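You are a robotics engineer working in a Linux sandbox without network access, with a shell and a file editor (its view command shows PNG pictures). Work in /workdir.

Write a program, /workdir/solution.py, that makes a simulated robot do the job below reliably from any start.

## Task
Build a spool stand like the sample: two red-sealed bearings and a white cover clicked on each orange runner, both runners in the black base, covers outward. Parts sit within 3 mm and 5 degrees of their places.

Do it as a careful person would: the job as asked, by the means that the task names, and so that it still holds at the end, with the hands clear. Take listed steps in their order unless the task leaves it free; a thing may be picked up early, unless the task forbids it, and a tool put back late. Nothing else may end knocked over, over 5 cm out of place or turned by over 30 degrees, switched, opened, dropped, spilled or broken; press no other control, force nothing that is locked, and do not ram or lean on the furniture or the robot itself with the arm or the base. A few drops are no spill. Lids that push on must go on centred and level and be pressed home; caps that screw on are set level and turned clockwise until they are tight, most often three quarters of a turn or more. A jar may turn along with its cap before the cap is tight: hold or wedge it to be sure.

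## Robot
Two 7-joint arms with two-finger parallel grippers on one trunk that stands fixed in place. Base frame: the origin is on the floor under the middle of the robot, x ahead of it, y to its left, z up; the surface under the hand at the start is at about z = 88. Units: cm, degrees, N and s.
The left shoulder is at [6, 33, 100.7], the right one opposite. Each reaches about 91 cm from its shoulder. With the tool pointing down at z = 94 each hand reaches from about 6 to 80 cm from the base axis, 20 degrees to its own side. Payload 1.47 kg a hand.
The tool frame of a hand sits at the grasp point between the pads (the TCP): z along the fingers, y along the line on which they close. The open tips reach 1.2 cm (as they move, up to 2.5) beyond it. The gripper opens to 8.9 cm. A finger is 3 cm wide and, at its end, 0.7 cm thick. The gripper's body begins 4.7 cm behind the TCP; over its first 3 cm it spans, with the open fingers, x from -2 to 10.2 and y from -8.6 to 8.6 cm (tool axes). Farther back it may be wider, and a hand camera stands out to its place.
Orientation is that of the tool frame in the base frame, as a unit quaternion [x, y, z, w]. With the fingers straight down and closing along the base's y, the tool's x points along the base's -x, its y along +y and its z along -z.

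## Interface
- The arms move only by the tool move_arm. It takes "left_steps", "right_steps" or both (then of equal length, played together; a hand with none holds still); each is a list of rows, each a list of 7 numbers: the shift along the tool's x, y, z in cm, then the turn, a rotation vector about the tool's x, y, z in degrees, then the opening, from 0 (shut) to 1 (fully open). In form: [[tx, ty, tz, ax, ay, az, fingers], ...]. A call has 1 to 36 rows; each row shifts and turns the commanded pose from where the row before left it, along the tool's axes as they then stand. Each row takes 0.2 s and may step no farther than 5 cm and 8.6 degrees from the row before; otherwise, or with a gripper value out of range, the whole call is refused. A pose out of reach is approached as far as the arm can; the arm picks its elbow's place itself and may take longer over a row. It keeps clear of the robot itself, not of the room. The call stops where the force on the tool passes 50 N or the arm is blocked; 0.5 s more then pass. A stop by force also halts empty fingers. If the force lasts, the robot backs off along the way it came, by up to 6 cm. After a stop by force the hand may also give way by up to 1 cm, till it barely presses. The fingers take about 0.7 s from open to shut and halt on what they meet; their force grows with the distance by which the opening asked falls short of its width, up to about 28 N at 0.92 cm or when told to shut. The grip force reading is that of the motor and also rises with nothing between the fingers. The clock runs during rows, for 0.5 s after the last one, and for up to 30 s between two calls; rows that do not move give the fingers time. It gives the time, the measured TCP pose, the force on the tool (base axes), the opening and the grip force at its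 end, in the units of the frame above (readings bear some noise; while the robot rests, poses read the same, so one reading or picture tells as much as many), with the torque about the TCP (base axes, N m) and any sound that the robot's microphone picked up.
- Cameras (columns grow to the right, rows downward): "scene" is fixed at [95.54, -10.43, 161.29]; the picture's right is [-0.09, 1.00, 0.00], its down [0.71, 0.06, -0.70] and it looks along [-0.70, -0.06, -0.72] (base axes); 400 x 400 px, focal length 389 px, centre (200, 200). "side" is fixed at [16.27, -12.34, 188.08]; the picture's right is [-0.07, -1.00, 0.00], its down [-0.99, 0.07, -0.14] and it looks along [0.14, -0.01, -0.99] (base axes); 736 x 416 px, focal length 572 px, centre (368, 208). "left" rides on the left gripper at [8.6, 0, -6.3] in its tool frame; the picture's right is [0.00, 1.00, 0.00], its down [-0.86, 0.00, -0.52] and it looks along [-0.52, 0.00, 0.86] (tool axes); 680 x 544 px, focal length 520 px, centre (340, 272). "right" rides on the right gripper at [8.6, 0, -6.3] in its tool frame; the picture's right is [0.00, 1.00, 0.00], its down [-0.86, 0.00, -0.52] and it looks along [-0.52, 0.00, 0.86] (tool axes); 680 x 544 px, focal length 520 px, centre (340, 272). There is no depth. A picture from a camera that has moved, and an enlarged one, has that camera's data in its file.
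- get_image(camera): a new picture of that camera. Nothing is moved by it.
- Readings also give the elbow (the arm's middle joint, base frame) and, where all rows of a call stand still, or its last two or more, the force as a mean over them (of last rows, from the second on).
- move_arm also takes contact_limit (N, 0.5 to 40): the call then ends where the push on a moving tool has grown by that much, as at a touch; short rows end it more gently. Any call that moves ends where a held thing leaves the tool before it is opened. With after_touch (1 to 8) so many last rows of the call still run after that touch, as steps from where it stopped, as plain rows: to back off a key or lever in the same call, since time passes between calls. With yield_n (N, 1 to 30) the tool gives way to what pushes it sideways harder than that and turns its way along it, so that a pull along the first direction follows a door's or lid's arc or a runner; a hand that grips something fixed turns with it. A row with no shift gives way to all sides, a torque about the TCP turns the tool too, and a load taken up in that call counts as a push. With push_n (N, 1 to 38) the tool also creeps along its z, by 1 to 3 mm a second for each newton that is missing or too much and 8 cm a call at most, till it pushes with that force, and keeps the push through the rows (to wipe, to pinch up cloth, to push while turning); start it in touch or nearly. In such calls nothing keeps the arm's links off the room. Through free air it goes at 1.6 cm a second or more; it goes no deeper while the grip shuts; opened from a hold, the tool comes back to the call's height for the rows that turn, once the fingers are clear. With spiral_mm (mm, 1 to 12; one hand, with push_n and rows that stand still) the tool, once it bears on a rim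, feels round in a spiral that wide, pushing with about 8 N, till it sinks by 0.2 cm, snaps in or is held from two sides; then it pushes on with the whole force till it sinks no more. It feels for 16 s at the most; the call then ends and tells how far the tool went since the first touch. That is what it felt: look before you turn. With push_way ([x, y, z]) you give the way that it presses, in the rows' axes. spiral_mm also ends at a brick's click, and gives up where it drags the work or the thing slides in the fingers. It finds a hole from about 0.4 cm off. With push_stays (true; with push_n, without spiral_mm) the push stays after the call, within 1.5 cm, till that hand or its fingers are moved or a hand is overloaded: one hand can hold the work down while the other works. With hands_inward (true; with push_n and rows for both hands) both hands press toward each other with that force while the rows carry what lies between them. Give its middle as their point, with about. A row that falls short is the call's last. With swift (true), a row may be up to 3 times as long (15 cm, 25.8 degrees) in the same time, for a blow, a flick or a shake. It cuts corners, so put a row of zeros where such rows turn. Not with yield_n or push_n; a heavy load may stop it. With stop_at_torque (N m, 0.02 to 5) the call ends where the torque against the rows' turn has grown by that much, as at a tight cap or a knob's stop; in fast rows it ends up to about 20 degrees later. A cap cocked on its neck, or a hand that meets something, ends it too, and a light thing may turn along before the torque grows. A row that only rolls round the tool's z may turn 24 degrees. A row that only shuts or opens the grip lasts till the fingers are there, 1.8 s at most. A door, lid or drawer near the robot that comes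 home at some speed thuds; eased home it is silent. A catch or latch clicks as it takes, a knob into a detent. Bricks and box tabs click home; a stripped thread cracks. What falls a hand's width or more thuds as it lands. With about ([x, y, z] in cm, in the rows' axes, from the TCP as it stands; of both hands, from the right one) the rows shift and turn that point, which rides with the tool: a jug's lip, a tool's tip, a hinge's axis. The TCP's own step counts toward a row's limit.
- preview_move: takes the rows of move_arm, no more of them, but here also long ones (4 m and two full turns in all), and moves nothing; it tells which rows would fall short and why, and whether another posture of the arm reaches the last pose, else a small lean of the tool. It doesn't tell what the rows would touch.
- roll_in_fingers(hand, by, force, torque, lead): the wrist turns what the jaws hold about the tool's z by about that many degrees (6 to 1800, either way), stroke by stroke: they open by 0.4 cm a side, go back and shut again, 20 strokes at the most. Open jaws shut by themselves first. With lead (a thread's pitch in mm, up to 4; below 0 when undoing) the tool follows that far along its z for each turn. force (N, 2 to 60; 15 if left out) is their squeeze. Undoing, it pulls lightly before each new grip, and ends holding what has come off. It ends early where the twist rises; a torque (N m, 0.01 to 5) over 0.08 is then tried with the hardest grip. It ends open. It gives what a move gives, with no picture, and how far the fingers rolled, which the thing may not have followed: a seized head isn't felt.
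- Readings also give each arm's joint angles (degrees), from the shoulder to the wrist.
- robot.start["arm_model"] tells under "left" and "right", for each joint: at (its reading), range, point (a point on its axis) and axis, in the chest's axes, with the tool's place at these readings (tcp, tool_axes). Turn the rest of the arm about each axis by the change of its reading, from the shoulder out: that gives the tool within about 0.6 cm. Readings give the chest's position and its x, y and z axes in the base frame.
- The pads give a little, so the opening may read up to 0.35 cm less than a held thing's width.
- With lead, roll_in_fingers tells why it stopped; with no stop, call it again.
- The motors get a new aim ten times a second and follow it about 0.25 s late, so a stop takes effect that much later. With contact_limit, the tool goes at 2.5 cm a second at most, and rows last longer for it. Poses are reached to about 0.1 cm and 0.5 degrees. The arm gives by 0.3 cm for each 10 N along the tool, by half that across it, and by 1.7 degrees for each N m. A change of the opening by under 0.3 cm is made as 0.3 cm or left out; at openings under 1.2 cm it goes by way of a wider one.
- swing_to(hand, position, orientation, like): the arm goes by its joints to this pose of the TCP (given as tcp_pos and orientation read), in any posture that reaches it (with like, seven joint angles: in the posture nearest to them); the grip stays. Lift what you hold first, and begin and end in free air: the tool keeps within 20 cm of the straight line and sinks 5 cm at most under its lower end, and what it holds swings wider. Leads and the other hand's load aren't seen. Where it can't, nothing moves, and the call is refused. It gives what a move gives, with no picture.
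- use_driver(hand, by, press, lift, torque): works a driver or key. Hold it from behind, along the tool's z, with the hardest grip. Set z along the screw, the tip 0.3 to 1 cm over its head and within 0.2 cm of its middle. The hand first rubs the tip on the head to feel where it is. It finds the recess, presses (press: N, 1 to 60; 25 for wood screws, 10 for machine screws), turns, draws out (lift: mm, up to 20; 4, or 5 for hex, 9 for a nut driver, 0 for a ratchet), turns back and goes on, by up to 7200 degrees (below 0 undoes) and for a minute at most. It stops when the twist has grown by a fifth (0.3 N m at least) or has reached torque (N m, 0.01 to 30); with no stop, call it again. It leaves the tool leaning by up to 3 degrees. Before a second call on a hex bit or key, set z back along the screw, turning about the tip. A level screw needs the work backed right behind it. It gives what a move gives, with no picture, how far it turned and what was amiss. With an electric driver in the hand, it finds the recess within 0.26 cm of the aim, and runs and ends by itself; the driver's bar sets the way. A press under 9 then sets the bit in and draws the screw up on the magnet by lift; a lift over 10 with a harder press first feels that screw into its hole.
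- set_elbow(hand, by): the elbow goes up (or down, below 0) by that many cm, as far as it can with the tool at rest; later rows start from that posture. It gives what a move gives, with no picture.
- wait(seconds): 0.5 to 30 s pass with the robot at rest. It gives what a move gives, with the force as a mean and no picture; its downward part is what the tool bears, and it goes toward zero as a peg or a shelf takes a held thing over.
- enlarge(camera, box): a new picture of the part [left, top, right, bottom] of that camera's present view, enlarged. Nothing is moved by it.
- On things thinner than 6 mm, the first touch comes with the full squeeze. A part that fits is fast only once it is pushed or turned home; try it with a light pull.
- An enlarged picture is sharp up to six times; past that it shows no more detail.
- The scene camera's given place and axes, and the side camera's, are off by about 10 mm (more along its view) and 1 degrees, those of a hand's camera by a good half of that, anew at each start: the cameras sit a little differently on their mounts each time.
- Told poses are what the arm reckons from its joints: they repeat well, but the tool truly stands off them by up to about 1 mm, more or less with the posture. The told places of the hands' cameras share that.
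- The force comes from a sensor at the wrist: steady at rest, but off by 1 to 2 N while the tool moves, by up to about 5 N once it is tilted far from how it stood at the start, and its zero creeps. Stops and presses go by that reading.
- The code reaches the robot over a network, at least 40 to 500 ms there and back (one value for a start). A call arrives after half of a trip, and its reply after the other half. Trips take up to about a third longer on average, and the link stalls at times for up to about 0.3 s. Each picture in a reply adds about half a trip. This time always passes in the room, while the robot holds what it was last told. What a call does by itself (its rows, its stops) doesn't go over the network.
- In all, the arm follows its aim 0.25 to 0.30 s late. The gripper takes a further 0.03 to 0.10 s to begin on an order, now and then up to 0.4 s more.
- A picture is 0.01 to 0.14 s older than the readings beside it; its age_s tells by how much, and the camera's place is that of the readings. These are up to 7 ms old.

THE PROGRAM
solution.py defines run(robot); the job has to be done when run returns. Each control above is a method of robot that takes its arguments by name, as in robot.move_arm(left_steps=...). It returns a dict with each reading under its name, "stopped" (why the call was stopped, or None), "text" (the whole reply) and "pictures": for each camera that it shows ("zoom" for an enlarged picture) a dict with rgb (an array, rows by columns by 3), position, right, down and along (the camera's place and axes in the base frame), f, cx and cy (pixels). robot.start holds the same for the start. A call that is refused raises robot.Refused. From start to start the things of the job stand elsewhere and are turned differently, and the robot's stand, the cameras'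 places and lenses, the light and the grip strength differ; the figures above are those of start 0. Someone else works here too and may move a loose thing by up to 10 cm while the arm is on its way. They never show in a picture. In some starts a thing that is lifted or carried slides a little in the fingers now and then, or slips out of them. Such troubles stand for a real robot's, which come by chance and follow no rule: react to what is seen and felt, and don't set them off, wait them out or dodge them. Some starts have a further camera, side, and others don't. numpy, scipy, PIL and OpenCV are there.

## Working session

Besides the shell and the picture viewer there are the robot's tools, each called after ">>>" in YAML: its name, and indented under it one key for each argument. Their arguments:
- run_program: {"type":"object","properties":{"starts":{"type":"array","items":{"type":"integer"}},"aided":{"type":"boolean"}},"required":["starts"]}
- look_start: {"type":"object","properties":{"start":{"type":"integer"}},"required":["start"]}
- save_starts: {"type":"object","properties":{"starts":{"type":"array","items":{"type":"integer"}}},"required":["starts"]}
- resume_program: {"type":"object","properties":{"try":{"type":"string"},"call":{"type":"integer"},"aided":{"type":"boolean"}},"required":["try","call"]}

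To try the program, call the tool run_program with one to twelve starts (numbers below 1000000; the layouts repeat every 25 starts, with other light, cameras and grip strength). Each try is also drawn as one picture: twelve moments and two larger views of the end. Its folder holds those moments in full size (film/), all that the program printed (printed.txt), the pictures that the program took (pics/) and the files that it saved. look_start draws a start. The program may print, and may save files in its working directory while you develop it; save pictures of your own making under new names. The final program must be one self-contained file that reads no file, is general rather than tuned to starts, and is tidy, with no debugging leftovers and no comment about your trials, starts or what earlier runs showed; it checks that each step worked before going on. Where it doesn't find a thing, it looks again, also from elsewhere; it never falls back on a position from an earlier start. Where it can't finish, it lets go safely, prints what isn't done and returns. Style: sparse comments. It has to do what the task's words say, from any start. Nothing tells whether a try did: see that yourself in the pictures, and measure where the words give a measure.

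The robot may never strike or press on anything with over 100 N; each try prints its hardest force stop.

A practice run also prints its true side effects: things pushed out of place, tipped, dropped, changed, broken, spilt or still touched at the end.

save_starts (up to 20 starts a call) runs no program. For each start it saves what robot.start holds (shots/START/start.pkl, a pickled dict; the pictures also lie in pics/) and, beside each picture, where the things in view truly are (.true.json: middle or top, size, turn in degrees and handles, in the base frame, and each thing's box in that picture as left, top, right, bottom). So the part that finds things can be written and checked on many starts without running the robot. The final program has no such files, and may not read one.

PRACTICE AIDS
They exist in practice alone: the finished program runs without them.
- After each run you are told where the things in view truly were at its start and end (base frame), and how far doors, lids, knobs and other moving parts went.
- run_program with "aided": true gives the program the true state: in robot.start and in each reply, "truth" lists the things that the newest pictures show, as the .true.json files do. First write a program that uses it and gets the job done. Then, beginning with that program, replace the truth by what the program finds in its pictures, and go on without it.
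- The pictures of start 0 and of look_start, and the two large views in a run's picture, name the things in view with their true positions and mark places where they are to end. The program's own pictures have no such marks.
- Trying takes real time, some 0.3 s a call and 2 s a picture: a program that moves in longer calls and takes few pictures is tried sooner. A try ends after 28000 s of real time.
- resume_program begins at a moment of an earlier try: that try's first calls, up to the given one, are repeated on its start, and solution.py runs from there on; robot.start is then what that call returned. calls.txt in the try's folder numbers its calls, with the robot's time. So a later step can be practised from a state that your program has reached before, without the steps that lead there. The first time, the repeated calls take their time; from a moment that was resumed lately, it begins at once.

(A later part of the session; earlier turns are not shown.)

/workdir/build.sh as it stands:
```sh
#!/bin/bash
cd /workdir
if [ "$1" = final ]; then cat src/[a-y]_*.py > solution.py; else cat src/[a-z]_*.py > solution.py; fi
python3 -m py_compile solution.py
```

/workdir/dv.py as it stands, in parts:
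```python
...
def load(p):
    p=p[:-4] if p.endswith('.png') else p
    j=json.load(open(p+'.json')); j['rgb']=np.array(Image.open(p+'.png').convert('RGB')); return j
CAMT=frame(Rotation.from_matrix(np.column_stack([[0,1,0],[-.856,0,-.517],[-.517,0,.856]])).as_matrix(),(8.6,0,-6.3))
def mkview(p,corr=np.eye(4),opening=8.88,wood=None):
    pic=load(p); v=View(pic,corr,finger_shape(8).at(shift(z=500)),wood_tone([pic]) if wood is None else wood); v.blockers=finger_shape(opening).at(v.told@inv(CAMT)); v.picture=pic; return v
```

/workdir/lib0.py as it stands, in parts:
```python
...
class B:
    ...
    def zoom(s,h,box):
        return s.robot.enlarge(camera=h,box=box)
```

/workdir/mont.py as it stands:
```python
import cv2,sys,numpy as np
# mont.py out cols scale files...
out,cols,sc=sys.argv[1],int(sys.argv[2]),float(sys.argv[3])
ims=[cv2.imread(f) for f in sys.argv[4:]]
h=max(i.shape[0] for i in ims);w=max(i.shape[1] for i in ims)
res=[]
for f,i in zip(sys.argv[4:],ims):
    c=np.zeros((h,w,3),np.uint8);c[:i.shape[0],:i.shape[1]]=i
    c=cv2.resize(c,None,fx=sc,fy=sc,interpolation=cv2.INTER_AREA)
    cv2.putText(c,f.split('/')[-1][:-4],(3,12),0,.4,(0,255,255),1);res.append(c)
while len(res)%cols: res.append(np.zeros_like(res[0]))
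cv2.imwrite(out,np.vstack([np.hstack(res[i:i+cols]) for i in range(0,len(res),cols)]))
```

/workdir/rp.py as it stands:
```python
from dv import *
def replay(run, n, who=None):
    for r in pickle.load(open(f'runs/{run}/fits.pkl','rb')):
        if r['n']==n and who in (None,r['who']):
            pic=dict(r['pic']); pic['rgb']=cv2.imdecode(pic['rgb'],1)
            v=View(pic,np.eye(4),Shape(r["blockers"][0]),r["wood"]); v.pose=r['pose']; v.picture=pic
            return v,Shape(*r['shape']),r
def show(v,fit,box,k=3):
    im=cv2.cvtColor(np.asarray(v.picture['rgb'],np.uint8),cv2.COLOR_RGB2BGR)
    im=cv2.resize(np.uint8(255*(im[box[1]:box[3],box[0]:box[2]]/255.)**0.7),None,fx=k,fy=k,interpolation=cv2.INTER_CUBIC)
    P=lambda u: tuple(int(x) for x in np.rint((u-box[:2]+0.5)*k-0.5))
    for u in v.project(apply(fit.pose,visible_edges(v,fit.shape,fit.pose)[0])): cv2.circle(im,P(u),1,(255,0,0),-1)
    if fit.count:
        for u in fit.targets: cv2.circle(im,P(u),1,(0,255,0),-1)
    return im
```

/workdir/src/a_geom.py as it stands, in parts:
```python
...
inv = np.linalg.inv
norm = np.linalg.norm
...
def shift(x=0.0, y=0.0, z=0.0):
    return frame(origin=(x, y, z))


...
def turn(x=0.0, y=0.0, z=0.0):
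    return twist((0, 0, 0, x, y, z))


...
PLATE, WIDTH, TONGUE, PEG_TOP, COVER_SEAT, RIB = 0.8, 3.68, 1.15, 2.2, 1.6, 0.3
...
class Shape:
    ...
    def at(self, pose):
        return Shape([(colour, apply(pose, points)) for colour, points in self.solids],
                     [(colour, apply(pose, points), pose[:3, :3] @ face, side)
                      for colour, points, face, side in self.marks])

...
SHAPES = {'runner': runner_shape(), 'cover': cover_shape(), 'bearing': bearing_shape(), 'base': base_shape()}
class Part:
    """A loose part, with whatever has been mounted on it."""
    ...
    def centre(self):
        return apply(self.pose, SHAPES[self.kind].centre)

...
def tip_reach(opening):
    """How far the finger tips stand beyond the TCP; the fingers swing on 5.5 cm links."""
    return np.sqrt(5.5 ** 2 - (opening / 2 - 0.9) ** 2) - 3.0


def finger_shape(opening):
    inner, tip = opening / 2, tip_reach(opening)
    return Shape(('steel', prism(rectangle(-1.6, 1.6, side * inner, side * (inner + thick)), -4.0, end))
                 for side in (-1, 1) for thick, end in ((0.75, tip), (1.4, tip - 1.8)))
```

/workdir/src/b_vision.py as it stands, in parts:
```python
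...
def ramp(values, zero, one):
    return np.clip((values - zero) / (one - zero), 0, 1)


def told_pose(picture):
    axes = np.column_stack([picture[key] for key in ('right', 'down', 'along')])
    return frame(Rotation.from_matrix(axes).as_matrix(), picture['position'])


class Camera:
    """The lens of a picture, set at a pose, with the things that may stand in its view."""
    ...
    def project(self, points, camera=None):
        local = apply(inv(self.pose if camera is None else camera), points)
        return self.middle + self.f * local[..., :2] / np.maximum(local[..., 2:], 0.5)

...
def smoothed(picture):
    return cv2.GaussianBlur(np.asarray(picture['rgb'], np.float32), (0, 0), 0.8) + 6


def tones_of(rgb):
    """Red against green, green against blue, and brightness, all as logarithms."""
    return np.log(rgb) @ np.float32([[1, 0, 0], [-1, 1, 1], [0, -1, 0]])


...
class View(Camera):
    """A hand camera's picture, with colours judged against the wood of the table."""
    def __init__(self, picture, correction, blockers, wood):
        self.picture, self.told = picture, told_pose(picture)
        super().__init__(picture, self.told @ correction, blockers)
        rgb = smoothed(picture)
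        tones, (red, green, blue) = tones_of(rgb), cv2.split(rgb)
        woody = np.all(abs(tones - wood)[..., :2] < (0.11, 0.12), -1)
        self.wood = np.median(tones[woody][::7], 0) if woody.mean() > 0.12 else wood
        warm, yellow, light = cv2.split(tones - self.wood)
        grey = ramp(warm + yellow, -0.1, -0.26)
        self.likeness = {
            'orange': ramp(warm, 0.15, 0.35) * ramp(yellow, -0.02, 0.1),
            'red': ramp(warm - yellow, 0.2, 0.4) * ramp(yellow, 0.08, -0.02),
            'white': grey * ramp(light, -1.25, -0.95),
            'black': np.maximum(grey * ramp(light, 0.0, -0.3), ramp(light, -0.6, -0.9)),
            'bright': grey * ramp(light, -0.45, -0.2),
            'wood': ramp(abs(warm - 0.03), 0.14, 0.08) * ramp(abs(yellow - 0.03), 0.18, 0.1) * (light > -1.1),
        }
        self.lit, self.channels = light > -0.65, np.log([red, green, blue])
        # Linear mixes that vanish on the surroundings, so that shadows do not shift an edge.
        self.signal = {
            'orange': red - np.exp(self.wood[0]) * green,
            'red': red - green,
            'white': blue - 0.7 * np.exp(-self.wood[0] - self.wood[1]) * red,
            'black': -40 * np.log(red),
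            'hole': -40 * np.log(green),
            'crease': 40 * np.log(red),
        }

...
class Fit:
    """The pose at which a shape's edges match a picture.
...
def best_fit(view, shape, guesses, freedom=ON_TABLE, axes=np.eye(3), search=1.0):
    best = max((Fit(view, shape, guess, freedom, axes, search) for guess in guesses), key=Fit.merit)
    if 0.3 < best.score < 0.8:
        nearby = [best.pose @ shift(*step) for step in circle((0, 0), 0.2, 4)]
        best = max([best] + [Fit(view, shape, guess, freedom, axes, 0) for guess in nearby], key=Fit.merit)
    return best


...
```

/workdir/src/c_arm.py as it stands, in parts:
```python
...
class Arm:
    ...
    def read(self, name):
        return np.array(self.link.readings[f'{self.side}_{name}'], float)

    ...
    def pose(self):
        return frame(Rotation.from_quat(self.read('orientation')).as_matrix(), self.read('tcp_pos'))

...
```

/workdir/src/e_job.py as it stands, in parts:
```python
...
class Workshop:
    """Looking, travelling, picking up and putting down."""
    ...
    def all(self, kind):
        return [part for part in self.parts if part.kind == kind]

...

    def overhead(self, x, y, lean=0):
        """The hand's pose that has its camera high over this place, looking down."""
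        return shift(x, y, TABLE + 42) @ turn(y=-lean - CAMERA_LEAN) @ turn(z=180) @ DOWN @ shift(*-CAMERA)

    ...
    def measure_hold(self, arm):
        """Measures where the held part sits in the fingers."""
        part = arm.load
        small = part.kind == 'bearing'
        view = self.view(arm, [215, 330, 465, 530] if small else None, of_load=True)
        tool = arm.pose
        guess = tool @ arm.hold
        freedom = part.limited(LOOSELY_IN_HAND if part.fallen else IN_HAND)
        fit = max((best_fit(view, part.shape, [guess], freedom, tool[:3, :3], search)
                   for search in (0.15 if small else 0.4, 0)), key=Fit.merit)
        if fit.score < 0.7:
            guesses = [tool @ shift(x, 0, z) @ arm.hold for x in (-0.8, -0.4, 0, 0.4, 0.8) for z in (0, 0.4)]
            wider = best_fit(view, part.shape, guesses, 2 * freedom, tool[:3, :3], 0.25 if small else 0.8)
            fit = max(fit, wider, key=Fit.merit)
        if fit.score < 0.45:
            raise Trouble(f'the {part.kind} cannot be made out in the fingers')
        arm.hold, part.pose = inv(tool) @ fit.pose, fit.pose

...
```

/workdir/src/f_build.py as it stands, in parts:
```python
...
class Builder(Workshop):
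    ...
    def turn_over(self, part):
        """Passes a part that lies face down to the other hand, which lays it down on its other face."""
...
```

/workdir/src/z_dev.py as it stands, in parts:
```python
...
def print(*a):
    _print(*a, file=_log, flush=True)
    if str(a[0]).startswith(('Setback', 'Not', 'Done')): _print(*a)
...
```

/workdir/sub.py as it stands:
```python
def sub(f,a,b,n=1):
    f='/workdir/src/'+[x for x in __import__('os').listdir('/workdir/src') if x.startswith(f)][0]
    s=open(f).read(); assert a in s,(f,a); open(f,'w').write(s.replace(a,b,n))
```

View /workdir/v/m.png

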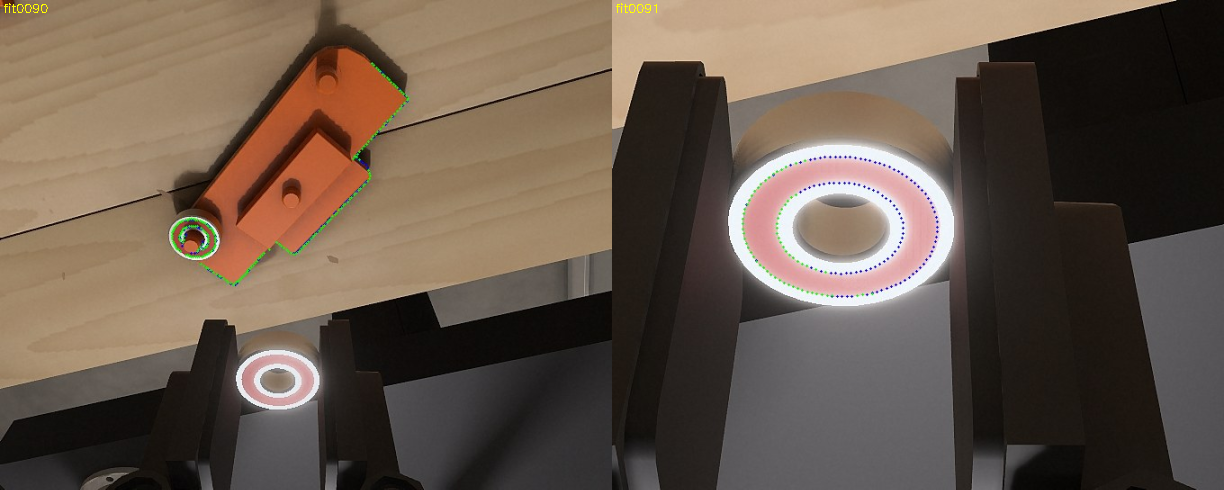

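```bash
cd /workdir && cat t4.py | head -30; cat > t15.py <<'E'
from rp import *
import dv
def red(v,a,b):
    warm,yellow,light=cv2.split(tones_of(smoothed(v.picture))-v.wood)
    v.likeness['red']=ramp(warm-yellow,a,b)*ramp(yellow,0.08,-0.02)
res=[]
for d in sorted(glob.glob('runs/018_*')):
    for p in sorted(glob.glob(d+'/pics/*zoom.png')):
        pic=load(p); n=int(os.path.basename(p)[:3]) if 0 else 0
        tool=told_pose(pic)@inv(CAMT)
        side='right' if tool[1,3]<99 else 'left'
        ws=[q for q in sorted(glob.glob(d+'/pics/*t.png')) if q<p][-1]
        w=mkview(ws).wood
        v=View(pic,np.eye(4),finger_shape(2.2).at(tool),w)
        g=tool@shift(z=tip_reach(2.2))@turn(y=180)
        out=[]
        for a,b in ((0.2,0.4),(0.14,0.32),(0.12,0.26)):
            red(v,a,b)
            f=max((best_fit(v,SHAPES['bearing'],[g@shift(x,y) for x in (-.3,0,.3) for y in (-.3,0,.3)],(0.5,0.5,0.5,1,1,0),tool[:3,:3],0.2),),key=Fit.merit)
            out.append(round(f.score,2))
        res.append(out)
        if min(out)<0.85: print(p[5:],out,flush=True)
print(np.mean(res,0),len(res))
E
python3 t15.py
```

```text
from dv import *
import json
data=[]
for s in range(25):
    d=pickle.load(open(f'shots/{s}/start.pkl','rb'))
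    for h in('left','right'): data.append((f'{s}{h}',d['pictures'][h],frame(Rotation.from_quat(d[h+'_orientation']).as_matrix(),d[h+'_tcp_pos']),json.load(open(f'shots/{s}/pics/000_{h}.true.json'))['things']))
for f in glob.glob('runs/006*/shots.pkl'):
    for i,s in enumerate(pickle.load(open(f,'rb'))): data.append((f'{f[9:16]} {i}',s['pic'],s['T'][s['h']],s['truth']))
sc={};t0=time.time()
for n,p,T,th in data:
    v=View(p,np.eye(4),finger_shape(8.88).at(T));fm=v.mask(v.blockers)
    tr=[tpose(t) for t in th if t['name'] in KIND]
    for k in SHAPES:
        fs=[f for f in detect(v,Part(k),88,(3,3,1,1,1,30)) if k=="bearing" or f.stands_alone()];used=set()
        for kk,P in tr:
            if kk!=k:continue
            px=v.project(apply(P,SHAPES[k].points));vis=v.inside(px,20).all() and not v.sample(np.uint8(fm),px).any()
            m=[i for i,F in enumerate(fs) if norm((F.pose-P)[:2,3])<2.5 and (k in('bearing','base') or abs(wrap(heading(F.pose[:3,0])-heading(P[:3,0])))<8)]
            used|=set(m)
            if m: sc.setdefault(k,[]).append(fs[m[0]].score)
            elif vis: print('miss',n,k,px.mean(0))
        for i,F in enumerate(fs):
            if i not in used: print('false',n,k,F.pose[:3,3],round(F.score,2),F.count)
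for k,v in sc.items():print(k,len(v),np.percentile(v,[0,5,25,50]))
print((time.time()-t0)/len(data))
018_start1011/pics/235_zoom.png [np.float64(0.61), np.float64(0.62), np.float64(0.59)]
018_start1014/pics/126_zoom.png [np.float64(0.12), np.float64(0.12), np.float64(0.12)]
018_start1014/pics/128_zoom.png [np.float64(0.11), np.float64(0.12), np.float64(0.11)]
018_start1014/pics/214_zoom.png [np.float64(1.0), np.float64(0.12), np.float64(0.12)]
018_start1014/pics/216_zoom.png [np.float64(1.0), np.float64(0.11), np.float64(0.12)]
018_start1020/pics/269_zoom.png [np.float64(1.0), np.float64(1.0), np.float64(0.23)]
018_start1022/pics/114_zoom.png [0.0, np.float64(0.98), np.float64(1.0)]
018_start1023/pics/185_zoom.png [np.float64(1.0), np.float64(1.0), np.float64(0.12)]
[0.964 0.955 0.936] 88
```

```bash
cd /workdir/runs && python3 ../mont.py ../v/m.png 4 0.5 018_start1014/pics/126_zoom.png 018_start1014/pics/214_zoom.png 018_start1011/pics/235_zoom.png 018_start1023/pics/185_zoom.png; grep -h "genexpr" 018_start1014/log.txt | sed -n '1,12p' | cut -c1-130
```

```text
    fit#68 <genexpr> (36.23,-1.48,97.53 y-6.4 t0.3) d[0.02 0.15 0.  ][-0.37  0.   -0.  ] s1.00 n185
    fit#68 <genexpr> (36.23,-1.48,97.53 y-6.4 t0.3) d[0.02 0.15 0.  ][-0.38  0.   -0.  ] s1.00 n185
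    fit#70 <genexpr> (39.66,3.01,91.06 y-6.3 t0.3) d[-0.02  0.01  0.01][-0.06 -0.07 -0.  ] s1.00 n185
    fit#70 <genexpr> (39.66,3.01,91.06 y-6.3 t0.3) d[-0.02  0.    0.01][-0.06 -0.07 -0.  ] s1.00 n185
    fit#101 <genexpr> (37.18,-1.87,97.72 y67.9 t0.1) d[0.03 0.03 0.13][-0.24  0.18  0.  ] s1.00 n185
    fit#101 <genexpr> (37.18,-1.87,97.72 y67.9 t0.1) d[0.03 0.03 0.13][-0.24  0.18  0.  ] s1.00 n185
    fit#103 <genexpr> (37.59,-5.14,91.09 y68.2 t0.4) d[ 0.06  0.03 -0.03][ 0.04 -0.03  0.  ] s1.00 n186
    fit#103 <genexpr> (37.59,-5.14,91.09 y68.2 t0.4) d[ 0.06  0.03 -0.03][ 0.04 -0.03  0.  ] s1.00 n186
    fit#125 <genexpr> (42.32,-0.25,97.64 y-103.6 t0.5) d[-0.12 -0.1  -0.03][-0.01 -0.26  0.04] s0.94 n202
    fit#125 <genexpr> (42.32,-0.25,97.64 y-103.6 t0.4) d[-0.12 -0.1  -0.04][ 0.08 -0.26  0.04] s0.94 n202
    fit#127 <genexpr> (35.82,-0.40,91.16 y-103.3 t0.1) d[-0.08  0.06  0.01][ 0.13  0.17 -0.08] s0.93 n201
    fit#127 <genexpr> (35.82,-0.40,91.16 y-103.3 t0.2) d[-0.08  0.06  0.  ][ 0.22  0.16 -0.09] s0.94 n203
```

View /workdir/v/m.png

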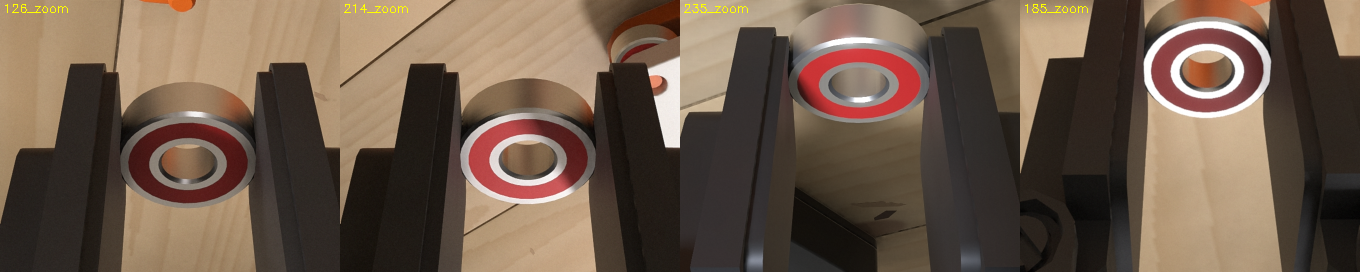

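```bash
cd /workdir && python3 - <<'E'
from sub import sub
sub('b',"'red': ramp(warm - yellow, 0.2, 0.4)","'red': ramp(warm - yellow, 0.15, 0.33)")
sub('e',"""        view = self.view(arm, [215, 330, 465, 530] if small else None, of_load=True)
        tool = arm.pose
        guess = tool @ arm.hold
""","""        tool = arm.pose
        guess = tool @ arm.hold
        view = self.view(arm, self.box_around(arm, part.centre) if small else None, of_load=True)
""")
sub('e',"""    def overhead(self, x, y, lean=0):""","""    def box_around(self, arm, point):
        camera, half = Camera(arm.lens, arm.pose @ arm.mount @ arm.correction, arm.fingers), np.array([125, 100])
        middle = np.clip(camera.project(point), half, camera.size - half)
        return [int(side) for side in (*(middle - half), *(middle + half))]

    def overhead(self, x, y, lean=0):""")
s=open('t15.py').read()
s=s[:s.index('        out=[]')]+'''        red(v,0.15,0.33)
        g=max((Fit(v,SHAPES['bearing'],g@shift(x,y),(0.5,0.5,0.5,1,1,0),tool[:3,:3],0.2) for x in np.arange(-.9,1,.3) for y in np.arange(-.9,1,.3)),key=Fit.merit).pose
        out=[];P=[]
        for a,b in ((0.2,0.4),(0.15,0.33)):
            red(v,a,b)
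            f=best_fit(v,SHAPES['bearing'],[g@shift(0.12,0.08)],(.5,.1,.3,1,6,0),tool[:3,:3],0.15)
            out.append(round(float(f.score),2));P.append(f.pose[:3,3])
        res.append(out+[norm(P[0]-P[1])])
        if min(out)<0.85: print(p[5:],out,flush=True)
print(np.mean(res,0),np.sort(np.array(res)[:,2])[-4:],len(res))
'''
open('t15.py','w').write(s)
E
sed -i 's/finger_shape(8.88).at(T))/finger_shape(8.88).at(T),wood_tone([p]))/' t4.py
(python3 t15.py > /tmp/t15.out 2>&1 &) ; python3 t4.py 2>&1 | tail -30; sleep 30; cat /tmp/t15.out
```

```text
miss 7right runner [499.189 431.94 ]
miss start0/ 10 cover [287.24  242.149]
runner 116 [0.605 0.848 0.922 0.943]
cover 117 [0.673 0.811 0.914 0.969]
bearing 251 [0.613 1.    1.    1.   ]
base 48 [0.801 0.836 0.908 0.973]
0.9563187930121351
018_start1022/pics/114_zoom.png [0.0, 0.88]
[0.989 0.999 0.001] [0.    0.    0.    0.113] 88
```

```bash
cd /workdir && python3 - <<'E'
from sub import sub
sub('z',"_run = run\n",'''_explore = Workshop.explore
def _e(self):
    global shows_right_face, with_true_face
    _explore(self)
    if 3000 <= _start < 4000:
        keep = shows_right_face, with_true_face
        part = min(self.all('runner' if _start % 2 else 'cover'), key=lambda p: norm(p.centre[:2] - (45, 0)))
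        shows_right_face, with_true_face = (lambda *a: True), (lambda v, p: p)
        part.pose = part.pose @ shift(z=PLATE) @ turn(y=180); part.fallen = True
        settle = Part.settle; Part.settle = lambda *a: None
        for _ in range(3):
            try:
                if not part.lost: self.turn_over(part)
            except Trouble as t: print('Setback in flip', t)
        shows_right_face, with_true_face = keep; Part.settle = settle
        print('FORCED flip done')
Workshop.explore = _e
_run = run
''')
E
./build.sh
```

```text
(no output)
```

>>> run_program:
  starts: [1015,1016,1021,3001,3002,3003,3004,3005,3006,3009,3012]
  aided: true

```text
start 1015: the program ran to its end; ended at 507 s after 297 calls; force stops 0; side effects: none; picture: runs/019_start1015/film.png
truly, at the start (base frame, cm): stand base middle [71.0, -17.5, 88.7], turned -25.0 degrees; runner middle [49.3, -2.0, 89.1], turned 116.0 degrees; red-sealed bearing middle [57.1, -9.7, 88.3], turned -14.0 degrees; red-sealed bearing middle [51.4, -20.6, 88.3], turned 94.0 degrees; runner middle [59.6, 0.4, 89.1], turned -87.0 degrees; red-sealed bearing middle [65.4, -7.0, 88.3], turned 28.0 degrees; red-sealed bearing middle [66.5, -31.3, 88.3], turned 120.0 degrees; runner cover middle [50.4, -33.6, 88.5], turned -103.0 degrees; runner cover middle [60.9, -32.7, 88.5], turned -93.0 degrees; spares case latch middle [75.6, 12.0, 96.5], slid to 0.0 (shut 0.0, open 2.6); spares case lid middle [81.6, 7.7, 97.7], turned to -0.0 degrees (shut 0.0, open 96.0); spares case middle [81.4, 7.9, 92.4], turned -125.0 degrees; blue plug middle [49.6, 39.9, 88.5], turned -90.0 degrees
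truly, at the end (base frame, cm): stand base middle [63.0, -14.4, 88.7], turned -24.0 degrees; runner middle [63.8, -12.6, 90.8], turned 155.0 degrees; red-sealed bearing middle [67.7, -14.2, 92.4], turned 155.0 degrees; red-sealed bearing middle [60.1, -10.7, 92.4], turned 155.0 degrees; runner middle [62.1, -16.3, 90.8], turned -24.0 degrees; red-sealed bearing middle [58.2, -14.7, 92.4], turned -24.0 degrees; red-sealed bearing middle [65.9, -18.1, 92.4], turned 156.0 degrees; runner cover middle [64.3, -11.6, 91.3], turned 155.0 degrees; runner cover middle [61.7, -17.3, 91.3], turned -24.0 degrees; blue plug middle [49.6, 39.9, 88.5], turned -90.0 degrees; sample stand middle [64.3, -50.6, 90.8], turned -130.0 degrees
truly, parts that move: spares case latch slides from 0 (shut) to 26 (open) mm: 0 at the start, 0 to 0 on the way, 0 at the end; spares case lid turns from 0 (shut) to 96 (open) degrees: -0 at the start, -0 to -0 on the way, -0 at the end; printer door turns from 0 (shut) to 100 (open) degrees: 57.1 at the start, 57.1 to 57.1 on the way, 57.1 at the end
Setback: a bearing slipped out of the right hand.
Setback: a cover slipped out of the right hand.
Setback: the right hand met something on its way.
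Setback: a base slipped out of the right hand.
JUDGE [[0.09, 0.08], [0.06, 0.09], [0.07, 0.09, 0.1, 0.09]]
calls 296 cpu 62 overhang 2.1

start 1016: the program ran to its end; ended at 490 s after 275 calls; force stops 0; side effects: none; picture: runs/019_start1016/film.png
truly, at the start (base frame, cm): stand base middle [55.4, -5.8, 88.7], turned -178.0 degrees; runner middle [35.0, 7.5, 89.1], turned 51.0 degrees; red-sealed bearing middle [44.9, -3.9, 88.3], turned -177.0 degrees; red-sealed bearing middle [39.2, -7.8, 88.3], turned 49.0 degrees; runner middle [47.4, 15.2, 89.1], turned -79.0 degrees; red-sealed bearing middle [37.9, -17.1, 88.3], turned -8.0 degrees; red-sealed bearing middle [33.4, -10.6, 88.3], turned 29.0 degrees; runner cover middle [40.5, -26.7, 88.5], turned -93.0 degrees; runner cover middle [49.1, -17.8, 88.5], turned 122.0 degrees; spares case latch middle [60.6, 22.0, 96.5], slid to 0.0 (shut 0.0, open 2.6); sample stand middle [42.6, -41.6, 90.8], turned -129.0 degrees; spares case lid middle [66.6, 17.7, 97.7], turned to -0.0 degrees (shut 0.0, open 96.0); spares case middle [66.4, 17.9, 92.4], turned -125.0 degrees; printed pulley middle [69.5, -26.2, 88.5], turned -90.0 degrees; printer door middle [79.3, 2.9, 105.3], turned to 57.1 degrees (shut 0.0, open 100.0); blue plug middle [34.6, 49.9, 88.5], turned -90.0 degrees
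truly, at the end (base frame, cm): stand base middle [55.4, -5.8, 88.7], turned -178.0 degrees; runner middle [35.1, 7.5, 89.1], turned 52.0 degrees; red-sealed bearing middle [31.6, 8.9, 88.3], turned 104.0 degrees; red-sealed bearing middle [31.2, 5.2, 89.2], turned 105.0 degrees; runner middle [43.1, 14.0, 89.1], turned -47.0 degrees; red-sealed bearing middle [41.5, 18.3, 89.2], turned -48.0 degrees; red-sealed bearing middle [36.4, 11.8, 89.2], turned -14.0 degrees; runner cover middle [40.5, -26.7, 88.5], turned -93.0 degrees; runner cover middle [34.7, 7.8, 90.2], turned 52.0 degrees; sample stand middle [42.6, -41.6, 90.8], turned -129.0 degrees; blue plug middle [34.6, 49.9, 88.5], turned -90.0 degrees; spares case latch middle [60.6, 22.0, 96.5], slid to 0.0 (shut 0.0, open 2.6); spares case lid middle [66.6, 17.7, 97.7], turned to -0.0 degrees (shut 0.0, open 96.0)
truly, parts that move: spares case latch slides from 0 (shut) to 26 (open) mm: 0 at the start, 0 to 0 on the way, 0 at the end; spares case lid turns from 0 (shut) to 96 (open) degrees: -0 at the start, -0 to -0 on the way, -0 at the end; printer door turns from 0 (shut) to 100 (open) degrees: 57.1 at the start, 57.1 to 57.1 on the way, 57.1 at the end
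Setback: a bearing slipped out of the right hand.
Setback: a bearing slipped out of the left hand.
Setback: a cover slipped out of the right hand.
Setback: a runner slipped out of the left hand.
Setback: no bearing can be brought to the runner.
Setback: no bearing can be brought to the runner.
Setback: no bearing can be brought to the runner.
Setback: no bearing can be brought to the runner.
Setback: no bearing can be brought to the runner.
Setback: no bearing can be brought to the runner.
Setback: no bearing can be brought to the runner.
Setback: a bearing has moved.
Setback: no bearing can be brought to the runner.
Setback: no bearing can be brought to the runner.
Setback: no bearing can be brought to the runner.
Not finished, as the work no longer gets on: 1 bearing(s) not mounted, 1 cover(s) not mounted, 2 runner(s) not mounted.
JUDGE [[23.21, 21.62], [23.46, 23.14], [23.65, 22.09, 24.32, 21.69]]
calls 274 cpu 82 overhang -0.5

start 1021: the program ran to its end; ended at 876 s after 464 calls; force stops 2, the hardest at 50 N; side effects: none; picture: runs/019_start1021/film.png
truly, at the start (base frame, cm): stand base middle [81.3, -6.0, 88.7], turned 104.0 degrees; runner middle [55.7, 11.1, 89.1], turned 81.0 degrees; red-sealed bearing middle [54.0, -20.7, 88.3], turned -108.0 degrees; red-sealed bearing middle [51.2, -6.3, 88.3], turned 175.0 degrees; runner middle [64.7, 8.2, 89.1], turned -80.0 degrees; red-sealed bearing middle [65.1, -6.0, 88.3], turned -57.0 degrees; red-sealed bearing middle [68.9, -14.6, 88.3], turned -18.0 degrees; runner cover middle [57.8, -14.3, 88.5], turned -175.0 degrees; runner cover middle [65.4, -24.2, 88.5], turned 170.0 degrees; sample stand middle [61.1, -38.2, 90.8], turned -98.0 degrees
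truly, at the end (base frame, cm): stand base middle [70.1, -5.1, 88.7], turned 102.0 degrees; runner middle [68.1, -5.6, 90.8], turned -78.0 degrees; red-sealed bearing middle [51.7, -8.6, 89.6], turned -114.0 degrees; red-sealed bearing middle [67.1, -1.5, 92.4], turned 102.0 degrees; runner middle [54.1, -12.5, 89.5], turned -80.0 degrees; red-sealed bearing middle [68.9, -9.7, 92.4], turned -78.0 degrees; red-sealed bearing middle [53.2, -16.9, 89.6], turned 110.0 degrees; runner cover middle [67.1, -5.8, 91.3], turned -78.0 degrees; runner cover middle [53.4, -12.6, 88.5], turned -80.0 degrees; blue plug middle [54.7, 49.9, 88.5], turned -90.0 degrees; sample stand middle [61.1, -38.2, 90.8], turned -98.0 degrees
truly, parts that move: spares case latch slides from 0 (shut) to 26 (open) mm: 0 at the start, 0 to 0 on the way, 0 at the end; spares case lid turns from 0 (shut) to 96 (open) degrees: -0 at the start, -0 to -0 on the way, -0 at the end; printer door turns from 0 (shut) to 100 (open) degrees: 57.1 at the start, 57.1 to 57.1 on the way, 57.1 at the end; black screwdriver trigger slides from 0 (shut) to 5 (open) mm: -0 at the start, -0 to -0 on the way, -0 at the end
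Setback: a runner slipped out of the right hand.
Setback: a bearing slipped out of the right hand.
Setback: a cover slipped out of the right hand.
Setback: a bearing slipped out of the right hand.
Setback: a runner slipped out of the right hand.
Setback: the right hand missed a base.
Setback: the right hand missed a base.
Setback: the right hand missed a base.
Setback: the right hand missed a base.
Setback: the left hand missed a base.
Setback: the left hand missed a base.
Setback: the left hand missed a base.
Setback: the right hand missed a base.
Not finished, as the work no longer gets on: 1 runner(s) not mounted.
JUDGE [[0.08, 15.69], [0.08, 15.55], [17.25, 0.09, 0.06, 17.49]]
calls 463 cpu 115 overhang -0.1

start 3001: the program ran to its end; ended at 662 s after 361 calls; force stops 1, the hardest at 50 N; side effects: none; picture: runs/019_start3001/film.png
truly, at the start (base frame, cm): stand base middle [67.1, -10.5, 88.7], turned -150.0 degrees; runner middle [53.5, 0.9, 89.1], turned 64.0 degrees; red-sealed bearing middle [54.5, -9.3, 88.3], turned -112.0 degrees; red-sealed bearing middle [82.0, -1.3, 88.3], turned -41.0 degrees; runner middle [63.0, 7.6, 89.1], turned -88.0 degrees; red-sealed bearing middle [49.1, -15.2, 88.3], turned 158.0 degrees; red-sealed bearing middle [69.3, 8.0, 88.3], turned 156.0 degrees; runner cover middle [54.1, -27.1, 88.5], turned -105.0 degrees; runner cover middle [67.8, -28.0, 88.5], turned 33.0 degrees
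truly, at the end (base frame, cm): stand base middle [67.3, -10.5, 88.7], turned -151.0 degrees; runner middle [68.3, -12.3, 90.8], turned 29.0 degrees; red-sealed bearing middle [64.7, -14.5, 92.4], turned 29.0 degrees; red-sealed bearing middle [62.6, -10.7, 92.4], turned -151.0 degrees; runner middle [66.3, -8.7, 90.8], turned -151.0 degrees; red-sealed bearing middle [72.0, -10.3, 92.4], turned -151.0 degrees; red-sealed bearing middle [69.9, -6.6, 92.4], turned -151.0 degrees; runner cover middle [68.8, -13.2, 91.3], turned 29.0 degrees; runner cover middle [65.8, -7.8, 91.3], turned -151.0 degrees; blue plug middle [54.7, 49.9, 88.5], turned -90.0 degrees; sample stand middle [60.9, -42.9, 90.8], turned -119.0 degrees
truly, parts that move: spares case latch slides from 0 (shut) to 26 (open) mm: 0 at the start, 0 to 0 on the way, 0 at the end; spares case lid turns from 0 (shut) to 96 (open) degrees: -0 at the start, -0 to -0 on the way, -0 at the end; printer door turns from 0 (shut) to 100 (open) degrees: 57.1 at the start, 57.1 to 57.1 on the way, 57.1 at the end
Setback in flip the runner cannot be handed over
Setback in flip the runner cannot be handed over
Setback in flip the runner cannot be handed over
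JUDGE [[0.03, 0.03], [0.04, 0.04], [0.1, 0.07, 0.07, 0.07]]
calls 360 cpu 85 overhang -0.8

start 3002: the program ran to its end; ended at 655 s after 369 calls; force stops 1, the hardest at 50 N; side effects: none; picture: runs/019_start3002/film.png
truly, at the start (base frame, cm): stand base middle [53.0, -19.1, 88.7], turned -1.0 degrees; runner middle [33.6, 19.6, 89.1], turned -127.0 degrees; red-sealed bearing middle [33.7, -18.5, 88.3], turned 28.0 degrees; red-sealed bearing middle [49.3, 2.9, 88.3], turned 44.0 degrees; runner middle [45.4, 13.3, 89.1], turned -108.0 degrees; red-sealed bearing middle [39.6, -18.3, 88.3], turned 5.0 degrees; red-sealed bearing middle [39.1, 2.9, 88.3], turned 96.0 degrees; runner cover middle [42.4, -3.9, 88.5], turned -7.0 degrees; runner cover middle [57.8, -6.5, 88.5], turned -3.0 degrees; spares case latch middle [60.6, 22.0, 96.5], slid to 0.0 (shut 0.0, open 2.6); sample stand middle [39.6, -39.4, 90.8], turned -146.0 degrees; spares case lid middle [66.6, 17.7, 97.7], turned to -0.0 degrees (shut 0.0, open 96.0); spares case middle [66.4, 17.9, 92.4], turned -125.0 degrees; printer door middle [79.3, 2.9, 105.3], turned to 57.1 degrees (shut 0.0, open 100.0)
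truly, at the end (base frame, cm): stand base middle [53.1, -18.9, 88.7], turned -1.0 degrees; runner middle [53.2, -16.8, 90.8], turned 179.0 degrees; red-sealed bearing middle [57.3, -21.2, 92.4], turned 179.0 degrees; red-sealed bearing middle [49.0, -16.6, 92.4], turned -1.0 degrees; runner middle [53.1, -21.0, 90.8], turned -1.0 degrees; red-sealed bearing middle [48.9, -21.0, 92.4], turned -1.0 degrees; red-sealed bearing middle [57.4, -16.8, 92.4], turned 179.0 degrees; runner cover middle [53.2, -15.8, 91.3], turned 179.0 degrees; runner cover middle [53.1, -22.0, 91.3], turned -1.0 degrees; sample stand middle [39.6, -39.4, 90.8], turned -146.0 degrees; blue plug middle [34.7, 49.9, 88.5], turned -90.0 degrees; spares case latch middle [60.6, 22.0, 96.5], slid to 0.0 (shut 0.0, open 2.6); spares case lid middle [66.6, 17.7, 97.7], turned to -0.0 degrees (shut 0.0, open 96.0)
truly, parts that move: spares case latch slides from 0 (shut) to 26 (open) mm: 0 at the start, 0 to 0 on the way, 0 at the end; spares case lid turns from 0 (shut) to 96 (open) degrees: -0 at the start, -0 to -0 on the way, -0 at the end; printer door turns from 0 (shut) to 100 (open) degrees: 57.1 at the start, 57.1 to 57.1 on the way, 57.1 at the end; black screwdriver trigger slides from 0 (shut) to 5 (open) mm: -0 at the start, -0 to -0 on the way, -0 at the end; lower lamp neck turns from -60 (shut) to 60 (open) degrees: 0 at the start, 0 to 0 on the way, 0 at the end
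Setback: a cover has moved.
Setback: a bearing slipped out of the left hand.
JUDGE [[0.09, 0.07], [0.06, 0.07], [0.09, 0.12, 0.08, 0.07]]
calls 368 cpu 83 overhang -0.2

start 3003: the program ran to its end; ended at 991 s after 614 calls; force stops 1, the hardest at 50 N; side effects: none; picture: runs/019_start3003/film.png
truly, at the start (base frame, cm): stand base middle [70.1, -9.1, 88.7], turned -17.0 degrees; runner middle [55.2, -0.7, 89.1], turned 179.0 degrees; red-sealed bearing middle [49.2, -12.0, 88.3], turned 30.0 degrees; red-sealed bearing middle [76.6, -20.0, 88.3], turned 12.0 degrees; runner middle [65.6, 10.1, 89.1], turned -109.0 degrees; red-sealed bearing middle [53.2, 13.2, 88.3], turned -118.0 degrees; red-sealed bearing middle [56.0, -27.4, 88.3], turned 63.0 degrees; runner cover middle [72.4, -25.5, 88.5], turned -2.0 degrees; runner cover middle [62.7, -22.7, 88.5], turned -90.0 degrees
truly, at the end (base frame, cm): stand base middle [70.1, -9.1, 88.7], turned -17.0 degrees; runner middle [55.7, -0.6, 89.1], turned 180.0 degrees; red-sealed bearing middle [59.9, -2.3, 89.2], turned -22.0 degrees; red-sealed bearing middle [51.2, 4.0, 89.2], turned 62.0 degrees; runner middle [53.1, 8.1, 89.1], turned -137.0 degrees; red-sealed bearing middle [51.5, -2.3, 89.2], turned -123.0 degrees; red-sealed bearing middle [57.3, 9.7, 89.2], turned 83.0 degrees; runner cover middle [65.0, -20.1, 88.5], turned -4.0 degrees; runner cover middle [55.7, -1.2, 90.2], turned 180.0 degrees; blue plug middle [54.7, 49.9, 88.5], turned -90.0 degrees
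truly, parts that move: spares case latch slides from 0 (shut) to 26 (open) mm: 0 at the start, 0 to 0 on the way, 0 at the end; spares case lid turns from 0 (shut) to 96 (open) degrees: -0 at the start, -0 to -0 on the way, -0 at the end; printer door turns from 0 (shut) to 100 (open) degrees: 57.1 at the start, 57.1 to 57.1 on the way, 57.1 at the end; left belt tension knob turns from 0 (shut) to 180 (open) degrees: 180 at the start, 180 to 180 on the way, 180 at the end; black screwdriver trigger slides from 0 (shut) to 5 (open) mm: -0 at the start, -0 to -0 on the way, -0 at the end; bit case lid turns from 0 (shut) to 110 (open) degrees: -0 at the start, -0 to -0 on the way, -0 at the end
Setback in flip the runner cannot be handed over
Setback in flip the runner cannot be handed over
Setback in flip the runner cannot be handed over
Setback: the runner cannot be handed over.
Setback: a cover slipped out of the right hand.
Setback: the right hand missed a cover.
Not finished, as the work no longer gets on: 1 cover(s) not mounted, 2 runner(s) not mounted.
JUDGE [[16.45, 23.34], [9.5, 16.12], [8.31, 18.63, 15.93, 18.43]]
calls 613 cpu 95 overhang -0.2

start 3004: the program ran to its end; ended at 726 s after 359 calls; force stops 2, the hardest at 50 N; side effects: none; picture: runs/019_start3004/film.png
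truly, at the start (base frame, cm): stand base middle [60.4, -9.8, 88.7], turned -90.0 degrees; runner middle [36.1, 5.4, 89.1], turned -111.0 degrees; red-sealed bearing middle [49.0, -24.6, 88.3], turned 96.0 degrees; red-sealed bearing middle [47.3, -29.0, 88.3], turned 169.0 degrees; runner middle [47.9, 10.6, 89.1], turned -86.0 degrees; red-sealed bearing middle [47.8, -8.9, 88.3], turned 117.0 degrees; red-sealed bearing middle [53.0, 0.1, 88.3], turned -50.0 degrees; runner cover middle [34.5, -21.7, 88.5], turned -84.0 degrees; runner cover middle [36.8, -8.2, 88.5], turned -99.0 degrees; sample stand middle [43.4, -41.3, 90.8], turned -103.0 degrees; spares case latch middle [60.6, 22.0, 96.5], slid to 0.0 (shut 0.0, open 2.6); printed pulley middle [69.5, -26.2, 88.5], turned -90.0 degrees
truly, at the end (base frame, cm): stand base middle [60.8, -9.7, 88.7], turned -90.0 degrees; runner middle [58.7, -9.7, 90.8], turned -90.0 degrees; red-sealed bearing middle [62.9, -13.9, 92.4], turned -90.0 degrees; red-sealed bearing middle [62.9, -5.5, 92.4], turned -90.0 degrees; runner middle [62.8, -9.7, 90.8], turned 90.0 degrees; red-sealed bearing middle [58.6, -5.5, 92.4], turned 90.0 degrees; red-sealed bearing middle [58.6, -13.9, 92.4], turned 90.0 degrees; runner cover middle [63.8, -9.7, 91.3], turned 90.0 degrees; runner cover middle [57.6, -9.7, 91.3], turned -90.0 degrees; sample stand middle [43.4, -41.3, 90.8], turned -103.0 degrees; blue plug middle [34.7, 49.9, 88.5], turned -90.0 degrees; spares case latch middle [60.6, 22.0, 96.5], slid to 0.0 (shut 0.0, open 2.6); spares case lid middle [66.6, 17.7, 97.7], turned to -0.0 degrees (shut 0.0, open 96.0)
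truly, parts that move: spares case latch slides from 0 (shut) to 26 (open) mm: 0 at the start, 0 to 0 on the way, 0 at the end; spares case lid turns from 0 (shut) to 96 (open) degrees: -0 at the start, -0 to -0 on the way, -0 at the end; printer door turns from 0 (shut) to 100 (open) degrees: 57.1 at the start, 57.1 to 57.1 on the way, 57.1 at the end; bit case lid turns from 0 (shut) to 110 (open) degrees: -0 at the start, -0 to -0 on the way, -0 at the end
JUDGE [[0.06, 0.06], [0.11, 0.11], [0.07, 0.07, 0.07, 0.07]]
calls 358 cpu 92 overhang 0.4

start 3005: the program ran to its end; ended at 638 s after 333 calls; force stops 1, the hardest at 50 N; side effects: none; picture: runs/019_start3005/film.png
truly, at the start (base frame, cm): stand base middle [80.0, -11.2, 88.7], turned 56.0 degrees; runner middle [56.0, -0.3, 89.1], turned -96.0 degrees; red-sealed bearing middle [54.6, 8.9, 88.3], turned -9.0 degrees; red-sealed bearing middle [70.2, -15.7, 88.3], turned 168.0 degrees; runner middle [62.8, 13.8, 89.1], turned -107.0 degrees; red-sealed bearing middle [65.3, -1.3, 88.3], turned -129.0 degrees; red-sealed bearing middle [56.6, -12.9, 88.3], turned 72.0 degrees; runner cover middle [53.2, -32.3, 88.5], turned -68.0 degrees; runner cover middle [72.4, -24.4, 88.5], turned 157.0 degrees
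truly, at the end (base frame, cm): stand base middle [65.2, -18.0, 88.7], turned 56.0 degrees; runner middle [66.9, -19.2, 90.8], turned 56.0 degrees; red-sealed bearing middle [69.3, -15.8, 92.4], turned -124.0 degrees; red-sealed bearing middle [61.0, -20.3, 92.4], turned -125.0 degrees; runner middle [63.5, -16.9, 90.8], turned -125.0 degrees; red-sealed bearing middle [64.7, -22.7, 92.4], turned 56.0 degrees; red-sealed bearing middle [65.8, -13.4, 92.4], turned 56.0 degrees; runner cover middle [62.6, -16.3, 91.3], turned -125.0 degrees; runner cover middle [67.8, -19.8, 91.3], turned 56.0 degrees; blue plug middle [54.7, 49.9, 88.5], turned -90.0 degrees; sample stand middle [66.9, -41.6, 90.8], turned -123.0 degrees
truly, parts that move: spares case lid turns from 0 (shut) to 96 (open) degrees: -0 at the start, -0 to -0 on the way, -0 at the end; printer door turns from 0 (shut) to 100 (open) degrees: 57.1 at the start, 57.1 to 57.1 on the way, 57.1 at the end; spares case latch slides from 0 (shut) to 26 (open) mm: 0 at the start, 0 to 0 on the way, 0 at the end; lamp key slides from 0 (shut) to 2 (open) mm: -0 at the start, -0 to -0 on the way, -0 at the end
Setback in flip the runner cannot be handed over
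Setback in flip the runner cannot be handed over
Setback in flip the runner cannot be handed over
Setback: the runner cannot be handed over.
JUDGE [[0.06, 0.06], [0.06, 0.08], [0.11, 0.08, 0.09, 0.11]]
calls 332 cpu 80 overhang -0.4

start 3006: the program ran to its end; ended at 699 s after 338 calls; force stops 1, the hardest at 50 N; side effects: none; picture: runs/019_start3006/film.png
truly, at the start (base frame, cm): stand base middle [48.8, -8.1, 88.7], turned 157.0 degrees; runner middle [33.9, 13.6, 89.1], turned 83.0 degrees; red-sealed bearing middle [48.8, 23.1, 88.3], turned -154.0 degrees; red-sealed bearing middle [33.0, -18.1, 88.3], turned 36.0 degrees; runner middle [45.0, 10.5, 89.1], turned -106.0 degrees; red-sealed bearing middle [38.7, -29.1, 88.3], turned -3.0 degrees; red-sealed bearing middle [33.8, 1.8, 88.3], turned 3.0 degrees; runner cover middle [33.5, -8.9, 88.5], turned 43.0 degrees; runner cover middle [48.2, -23.4, 88.5], turned 27.0 degrees; spares case latch middle [60.6, 22.0, 96.5], slid to 0.0 (shut 0.0, open 2.6); spares case lid middle [66.6, 17.7, 97.7], turned to -0.0 degrees (shut 0.0, open 96.0); spares case middle [66.4, 17.9, 92.4], turned -125.0 degrees; sample stand middle [45.0, -39.6, 90.8], turned -110.0 degrees; blue plug middle [34.7, 49.9, 88.5], turned -90.0 degrees
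truly, at the end (base frame, cm): stand base middle [49.1, -8.1, 88.7], turned 158.0 degrees; runner middle [49.9, -6.2, 90.8], turned 158.0 degrees; red-sealed bearing middle [46.1, -4.5, 92.4], turned 158.0 degrees; red-sealed bearing middle [44.4, -8.5, 92.4], turned -22.0 degrees; runner middle [48.3, -10.0, 90.8], turned -22.0 degrees; red-sealed bearing middle [52.1, -11.7, 92.4], turned -22.0 degrees; red-sealed bearing middle [53.8, -7.7, 92.4], turned 157.0 degrees; runner cover middle [50.3, -5.2, 91.3], turned 158.0 degrees; runner cover middle [47.9, -11.0, 91.3], turned -22.0 degrees; sample stand middle [45.0, -39.6, 90.8], turned -110.0 degrees; blue plug middle [34.7, 49.9, 88.5], turned -90.0 degrees; spares case latch middle [60.6, 22.0, 96.5], slid to -0.0 (shut 0.0, open 2.6); spares case lid middle [66.6, 17.7, 97.7], turned to -0.0 degrees (shut 0.0, open 96.0)
truly, parts that move: spares case latch slides from 0 (shut) to 26 (open) mm: 0 at the start, 0 to 0 on the way, -0 at the end; spares case lid turns from 0 (shut) to 96 (open) degrees: -0 at the start, -0 to -0 on the way, -0 at the end; printer door turns from 0 (shut) to 100 (open) degrees: 57.1 at the start, 57.1 to 57.1 on the way, 57.1 at the end
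JUDGE [[0.04, 0.04], [0.06, 0.06], [0.12, 0.05, 0.12, 0.05]]
calls 337 cpu 84 overhang 0.4

start 3009: the program ran to its end; ended at 798 s after 386 calls; force stops 0; side effects: none; picture: runs/019_start3009/film.png
truly, at the start (base frame, cm): stand base middle [51.2, -6.5, 88.7], turned 57.0 degrees; runner middle [35.4, 15.9, 89.1], turned 73.0 degrees; red-sealed bearing middle [37.4, -10.1, 88.3], turned 62.0 degrees; red-sealed bearing middle [38.7, -3.6, 88.3], turned -101.0 degrees; runner middle [47.6, 13.6, 89.1], turned -75.0 degrees; red-sealed bearing middle [38.0, 1.2, 88.3], turned 158.0 degrees; red-sealed bearing middle [57.0, -19.0, 88.3], turned 125.0 degrees; runner cover middle [34.2, -24.8, 88.5], turned -73.0 degrees; runner cover middle [45.4, -25.1, 88.5], turned 116.0 degrees; sample stand middle [47.0, -41.9, 90.8], turned -125.0 degrees; spares case latch middle [60.6, 22.0, 96.5], slid to 0.0 (shut 0.0, open 2.6); spares case lid middle [66.6, 17.7, 97.7], turned to -0.0 degrees (shut 0.0, open 96.0); spares case middle [66.4, 17.9, 92.4], turned -125.0 degrees; printed pulley middle [69.5, -26.2, 88.5], turned -90.0 degrees; printed pulley middle [71.0, -22.0, 88.5], turned -90.0 degrees; ball bearing middle [71.3, -35.4, 88.3], turned -90.0 degrees
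truly, at the end (base frame, cm): stand base middle [51.7, -6.0, 88.7], turned 57.0 degrees; runner middle [53.4, -7.1, 90.8], turned 57.0 degrees; red-sealed bearing middle [52.1, -1.3, 92.4], turned 57.0 degrees; red-sealed bearing middle [55.8, -3.6, 92.4], turned -123.0 degrees; runner middle [50.0, -4.9, 90.8], turned -122.0 degrees; red-sealed bearing middle [51.3, -10.7, 92.4], turned -123.0 degrees; red-sealed bearing middle [47.6, -8.4, 92.4], turned 58.0 degrees; runner cover middle [54.3, -7.7, 91.3], turned 57.0 degrees; runner cover middle [49.1, -4.3, 91.3], turned -122.0 degrees; sample stand middle [47.0, -41.9, 90.8], turned -125.0 degrees; spares case latch middle [60.6, 22.0, 96.5], slid to 0.0 (shut 0.0, open 2.6); spares case lid middle [66.6, 17.7, 97.7], turned to -0.0 degrees (shut 0.0, open 96.0)
truly, parts that move: spares case latch slides from 0 (shut) to 26 (open) mm: 0 at the start, 0 to 0 on the way, 0 at the end; spares case lid turns from 0 (shut) to 96 (open) degrees: -0 at the start, -0 to -0 on the way, -0 at the end; upper lamp neck turns from -25 (shut) to 25 (open) degrees: 0 at the start, 0 to 0 on the way, 0 at the end; printer door turns from 0 (shut) to 100 (open) degrees: 57.1 at the start, 57.1 to 57.1 on the way, 57.1 at the end; black screwdriver trigger slides from 0 (shut) to 5 (open) mm: -0 at the start, -0 to -0 on the way, -0 at the end; bit case lid turns from 0 (shut) to 110 (open) degrees: -0 at the start, -0 to -0 on the way, -0 at the end
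Setback in flip the runner cannot be handed over
Setback in flip the runner cannot be handed over
Setback in flip the runner cannot be handed over
Setback: the runner cannot be handed over.
Setback: a bearing slipped out of the right hand.
Setback: the left hand fell short.
JUDGE [[0.04, 0.04], [0.04, 0.04], [0.11, 0.06, 0.11, 0.06]]
calls 385 cpu 128 overhang 0.6

start 3012: the program ran to its end; ended at 719 s after 396 calls; force stops 0; side effects: none; picture: runs/019_start3012/film.png
truly, at the start (base frame, cm): stand base middle [77.3, -16.0, 88.7], turned 125.0 degrees; runner middle [53.7, 10.1, 89.1], turned -75.0 degrees; red-sealed bearing middle [58.1, -6.7, 88.3], turned 3.0 degrees; red-sealed bearing middle [51.1, -5.9, 88.3], turned -178.0 degrees; runner middle [64.3, 5.0, 89.1], turned -116.0 degrees; red-sealed bearing middle [70.6, -32.1, 88.3], turned 117.0 degrees; red-sealed bearing middle [64.1, -5.9, 88.3], turned 72.0 degrees; runner cover middle [55.2, -15.8, 88.5], turned -169.0 degrees; runner cover middle [59.3, -30.1, 88.5], turned -114.0 degrees
truly, at the end (base frame, cm): stand base middle [65.2, -18.0, 88.7], turned 125.0 degrees; runner middle [66.9, -16.8, 90.8], turned 125.0 degrees; red-sealed bearing middle [64.5, -13.3, 92.4], turned 125.0 degrees; red-sealed bearing middle [69.3, -20.2, 92.4], turned -55.0 degrees; runner middle [63.5, -19.2, 90.8], turned -55.0 degrees; red-sealed bearing middle [65.8, -22.7, 92.4], turned 125.0 degrees; red-sealed bearing middle [61.0, -15.8, 92.4], turned 125.0 degrees; runner cover middle [67.7, -16.2, 91.3], turned 125.0 degrees; runner cover middle [62.6, -19.8, 91.3], turned -55.0 degrees; blue plug middle [54.7, 44.9, 88.5], turned -90.0 degrees
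truly, parts that move: printer door turns from 0 (shut) to 100 (open) degrees: 57.1 at the start, 57.1 to 57.1 on the way, 57.1 at the end; spares case latch slides from 0 (shut) to 26 (open) mm: 0 at the start, 0 to 0 on the way, 0 at the end; spares case lid turns from 0 (shut) to 96 (open) degrees: -0 at the start, -0 to -0 on the way, -0 at the end
Setback: the left hand missed a bearing.
Setback: a cover slipped out of the right hand.
Setback: a cover has moved.
JUDGE [[0.04, 0.04], [0.06, 0.08], [0.07, 0.1, 0.08, 0.06]]
calls 395 cpu 78 overhang -0.1
```

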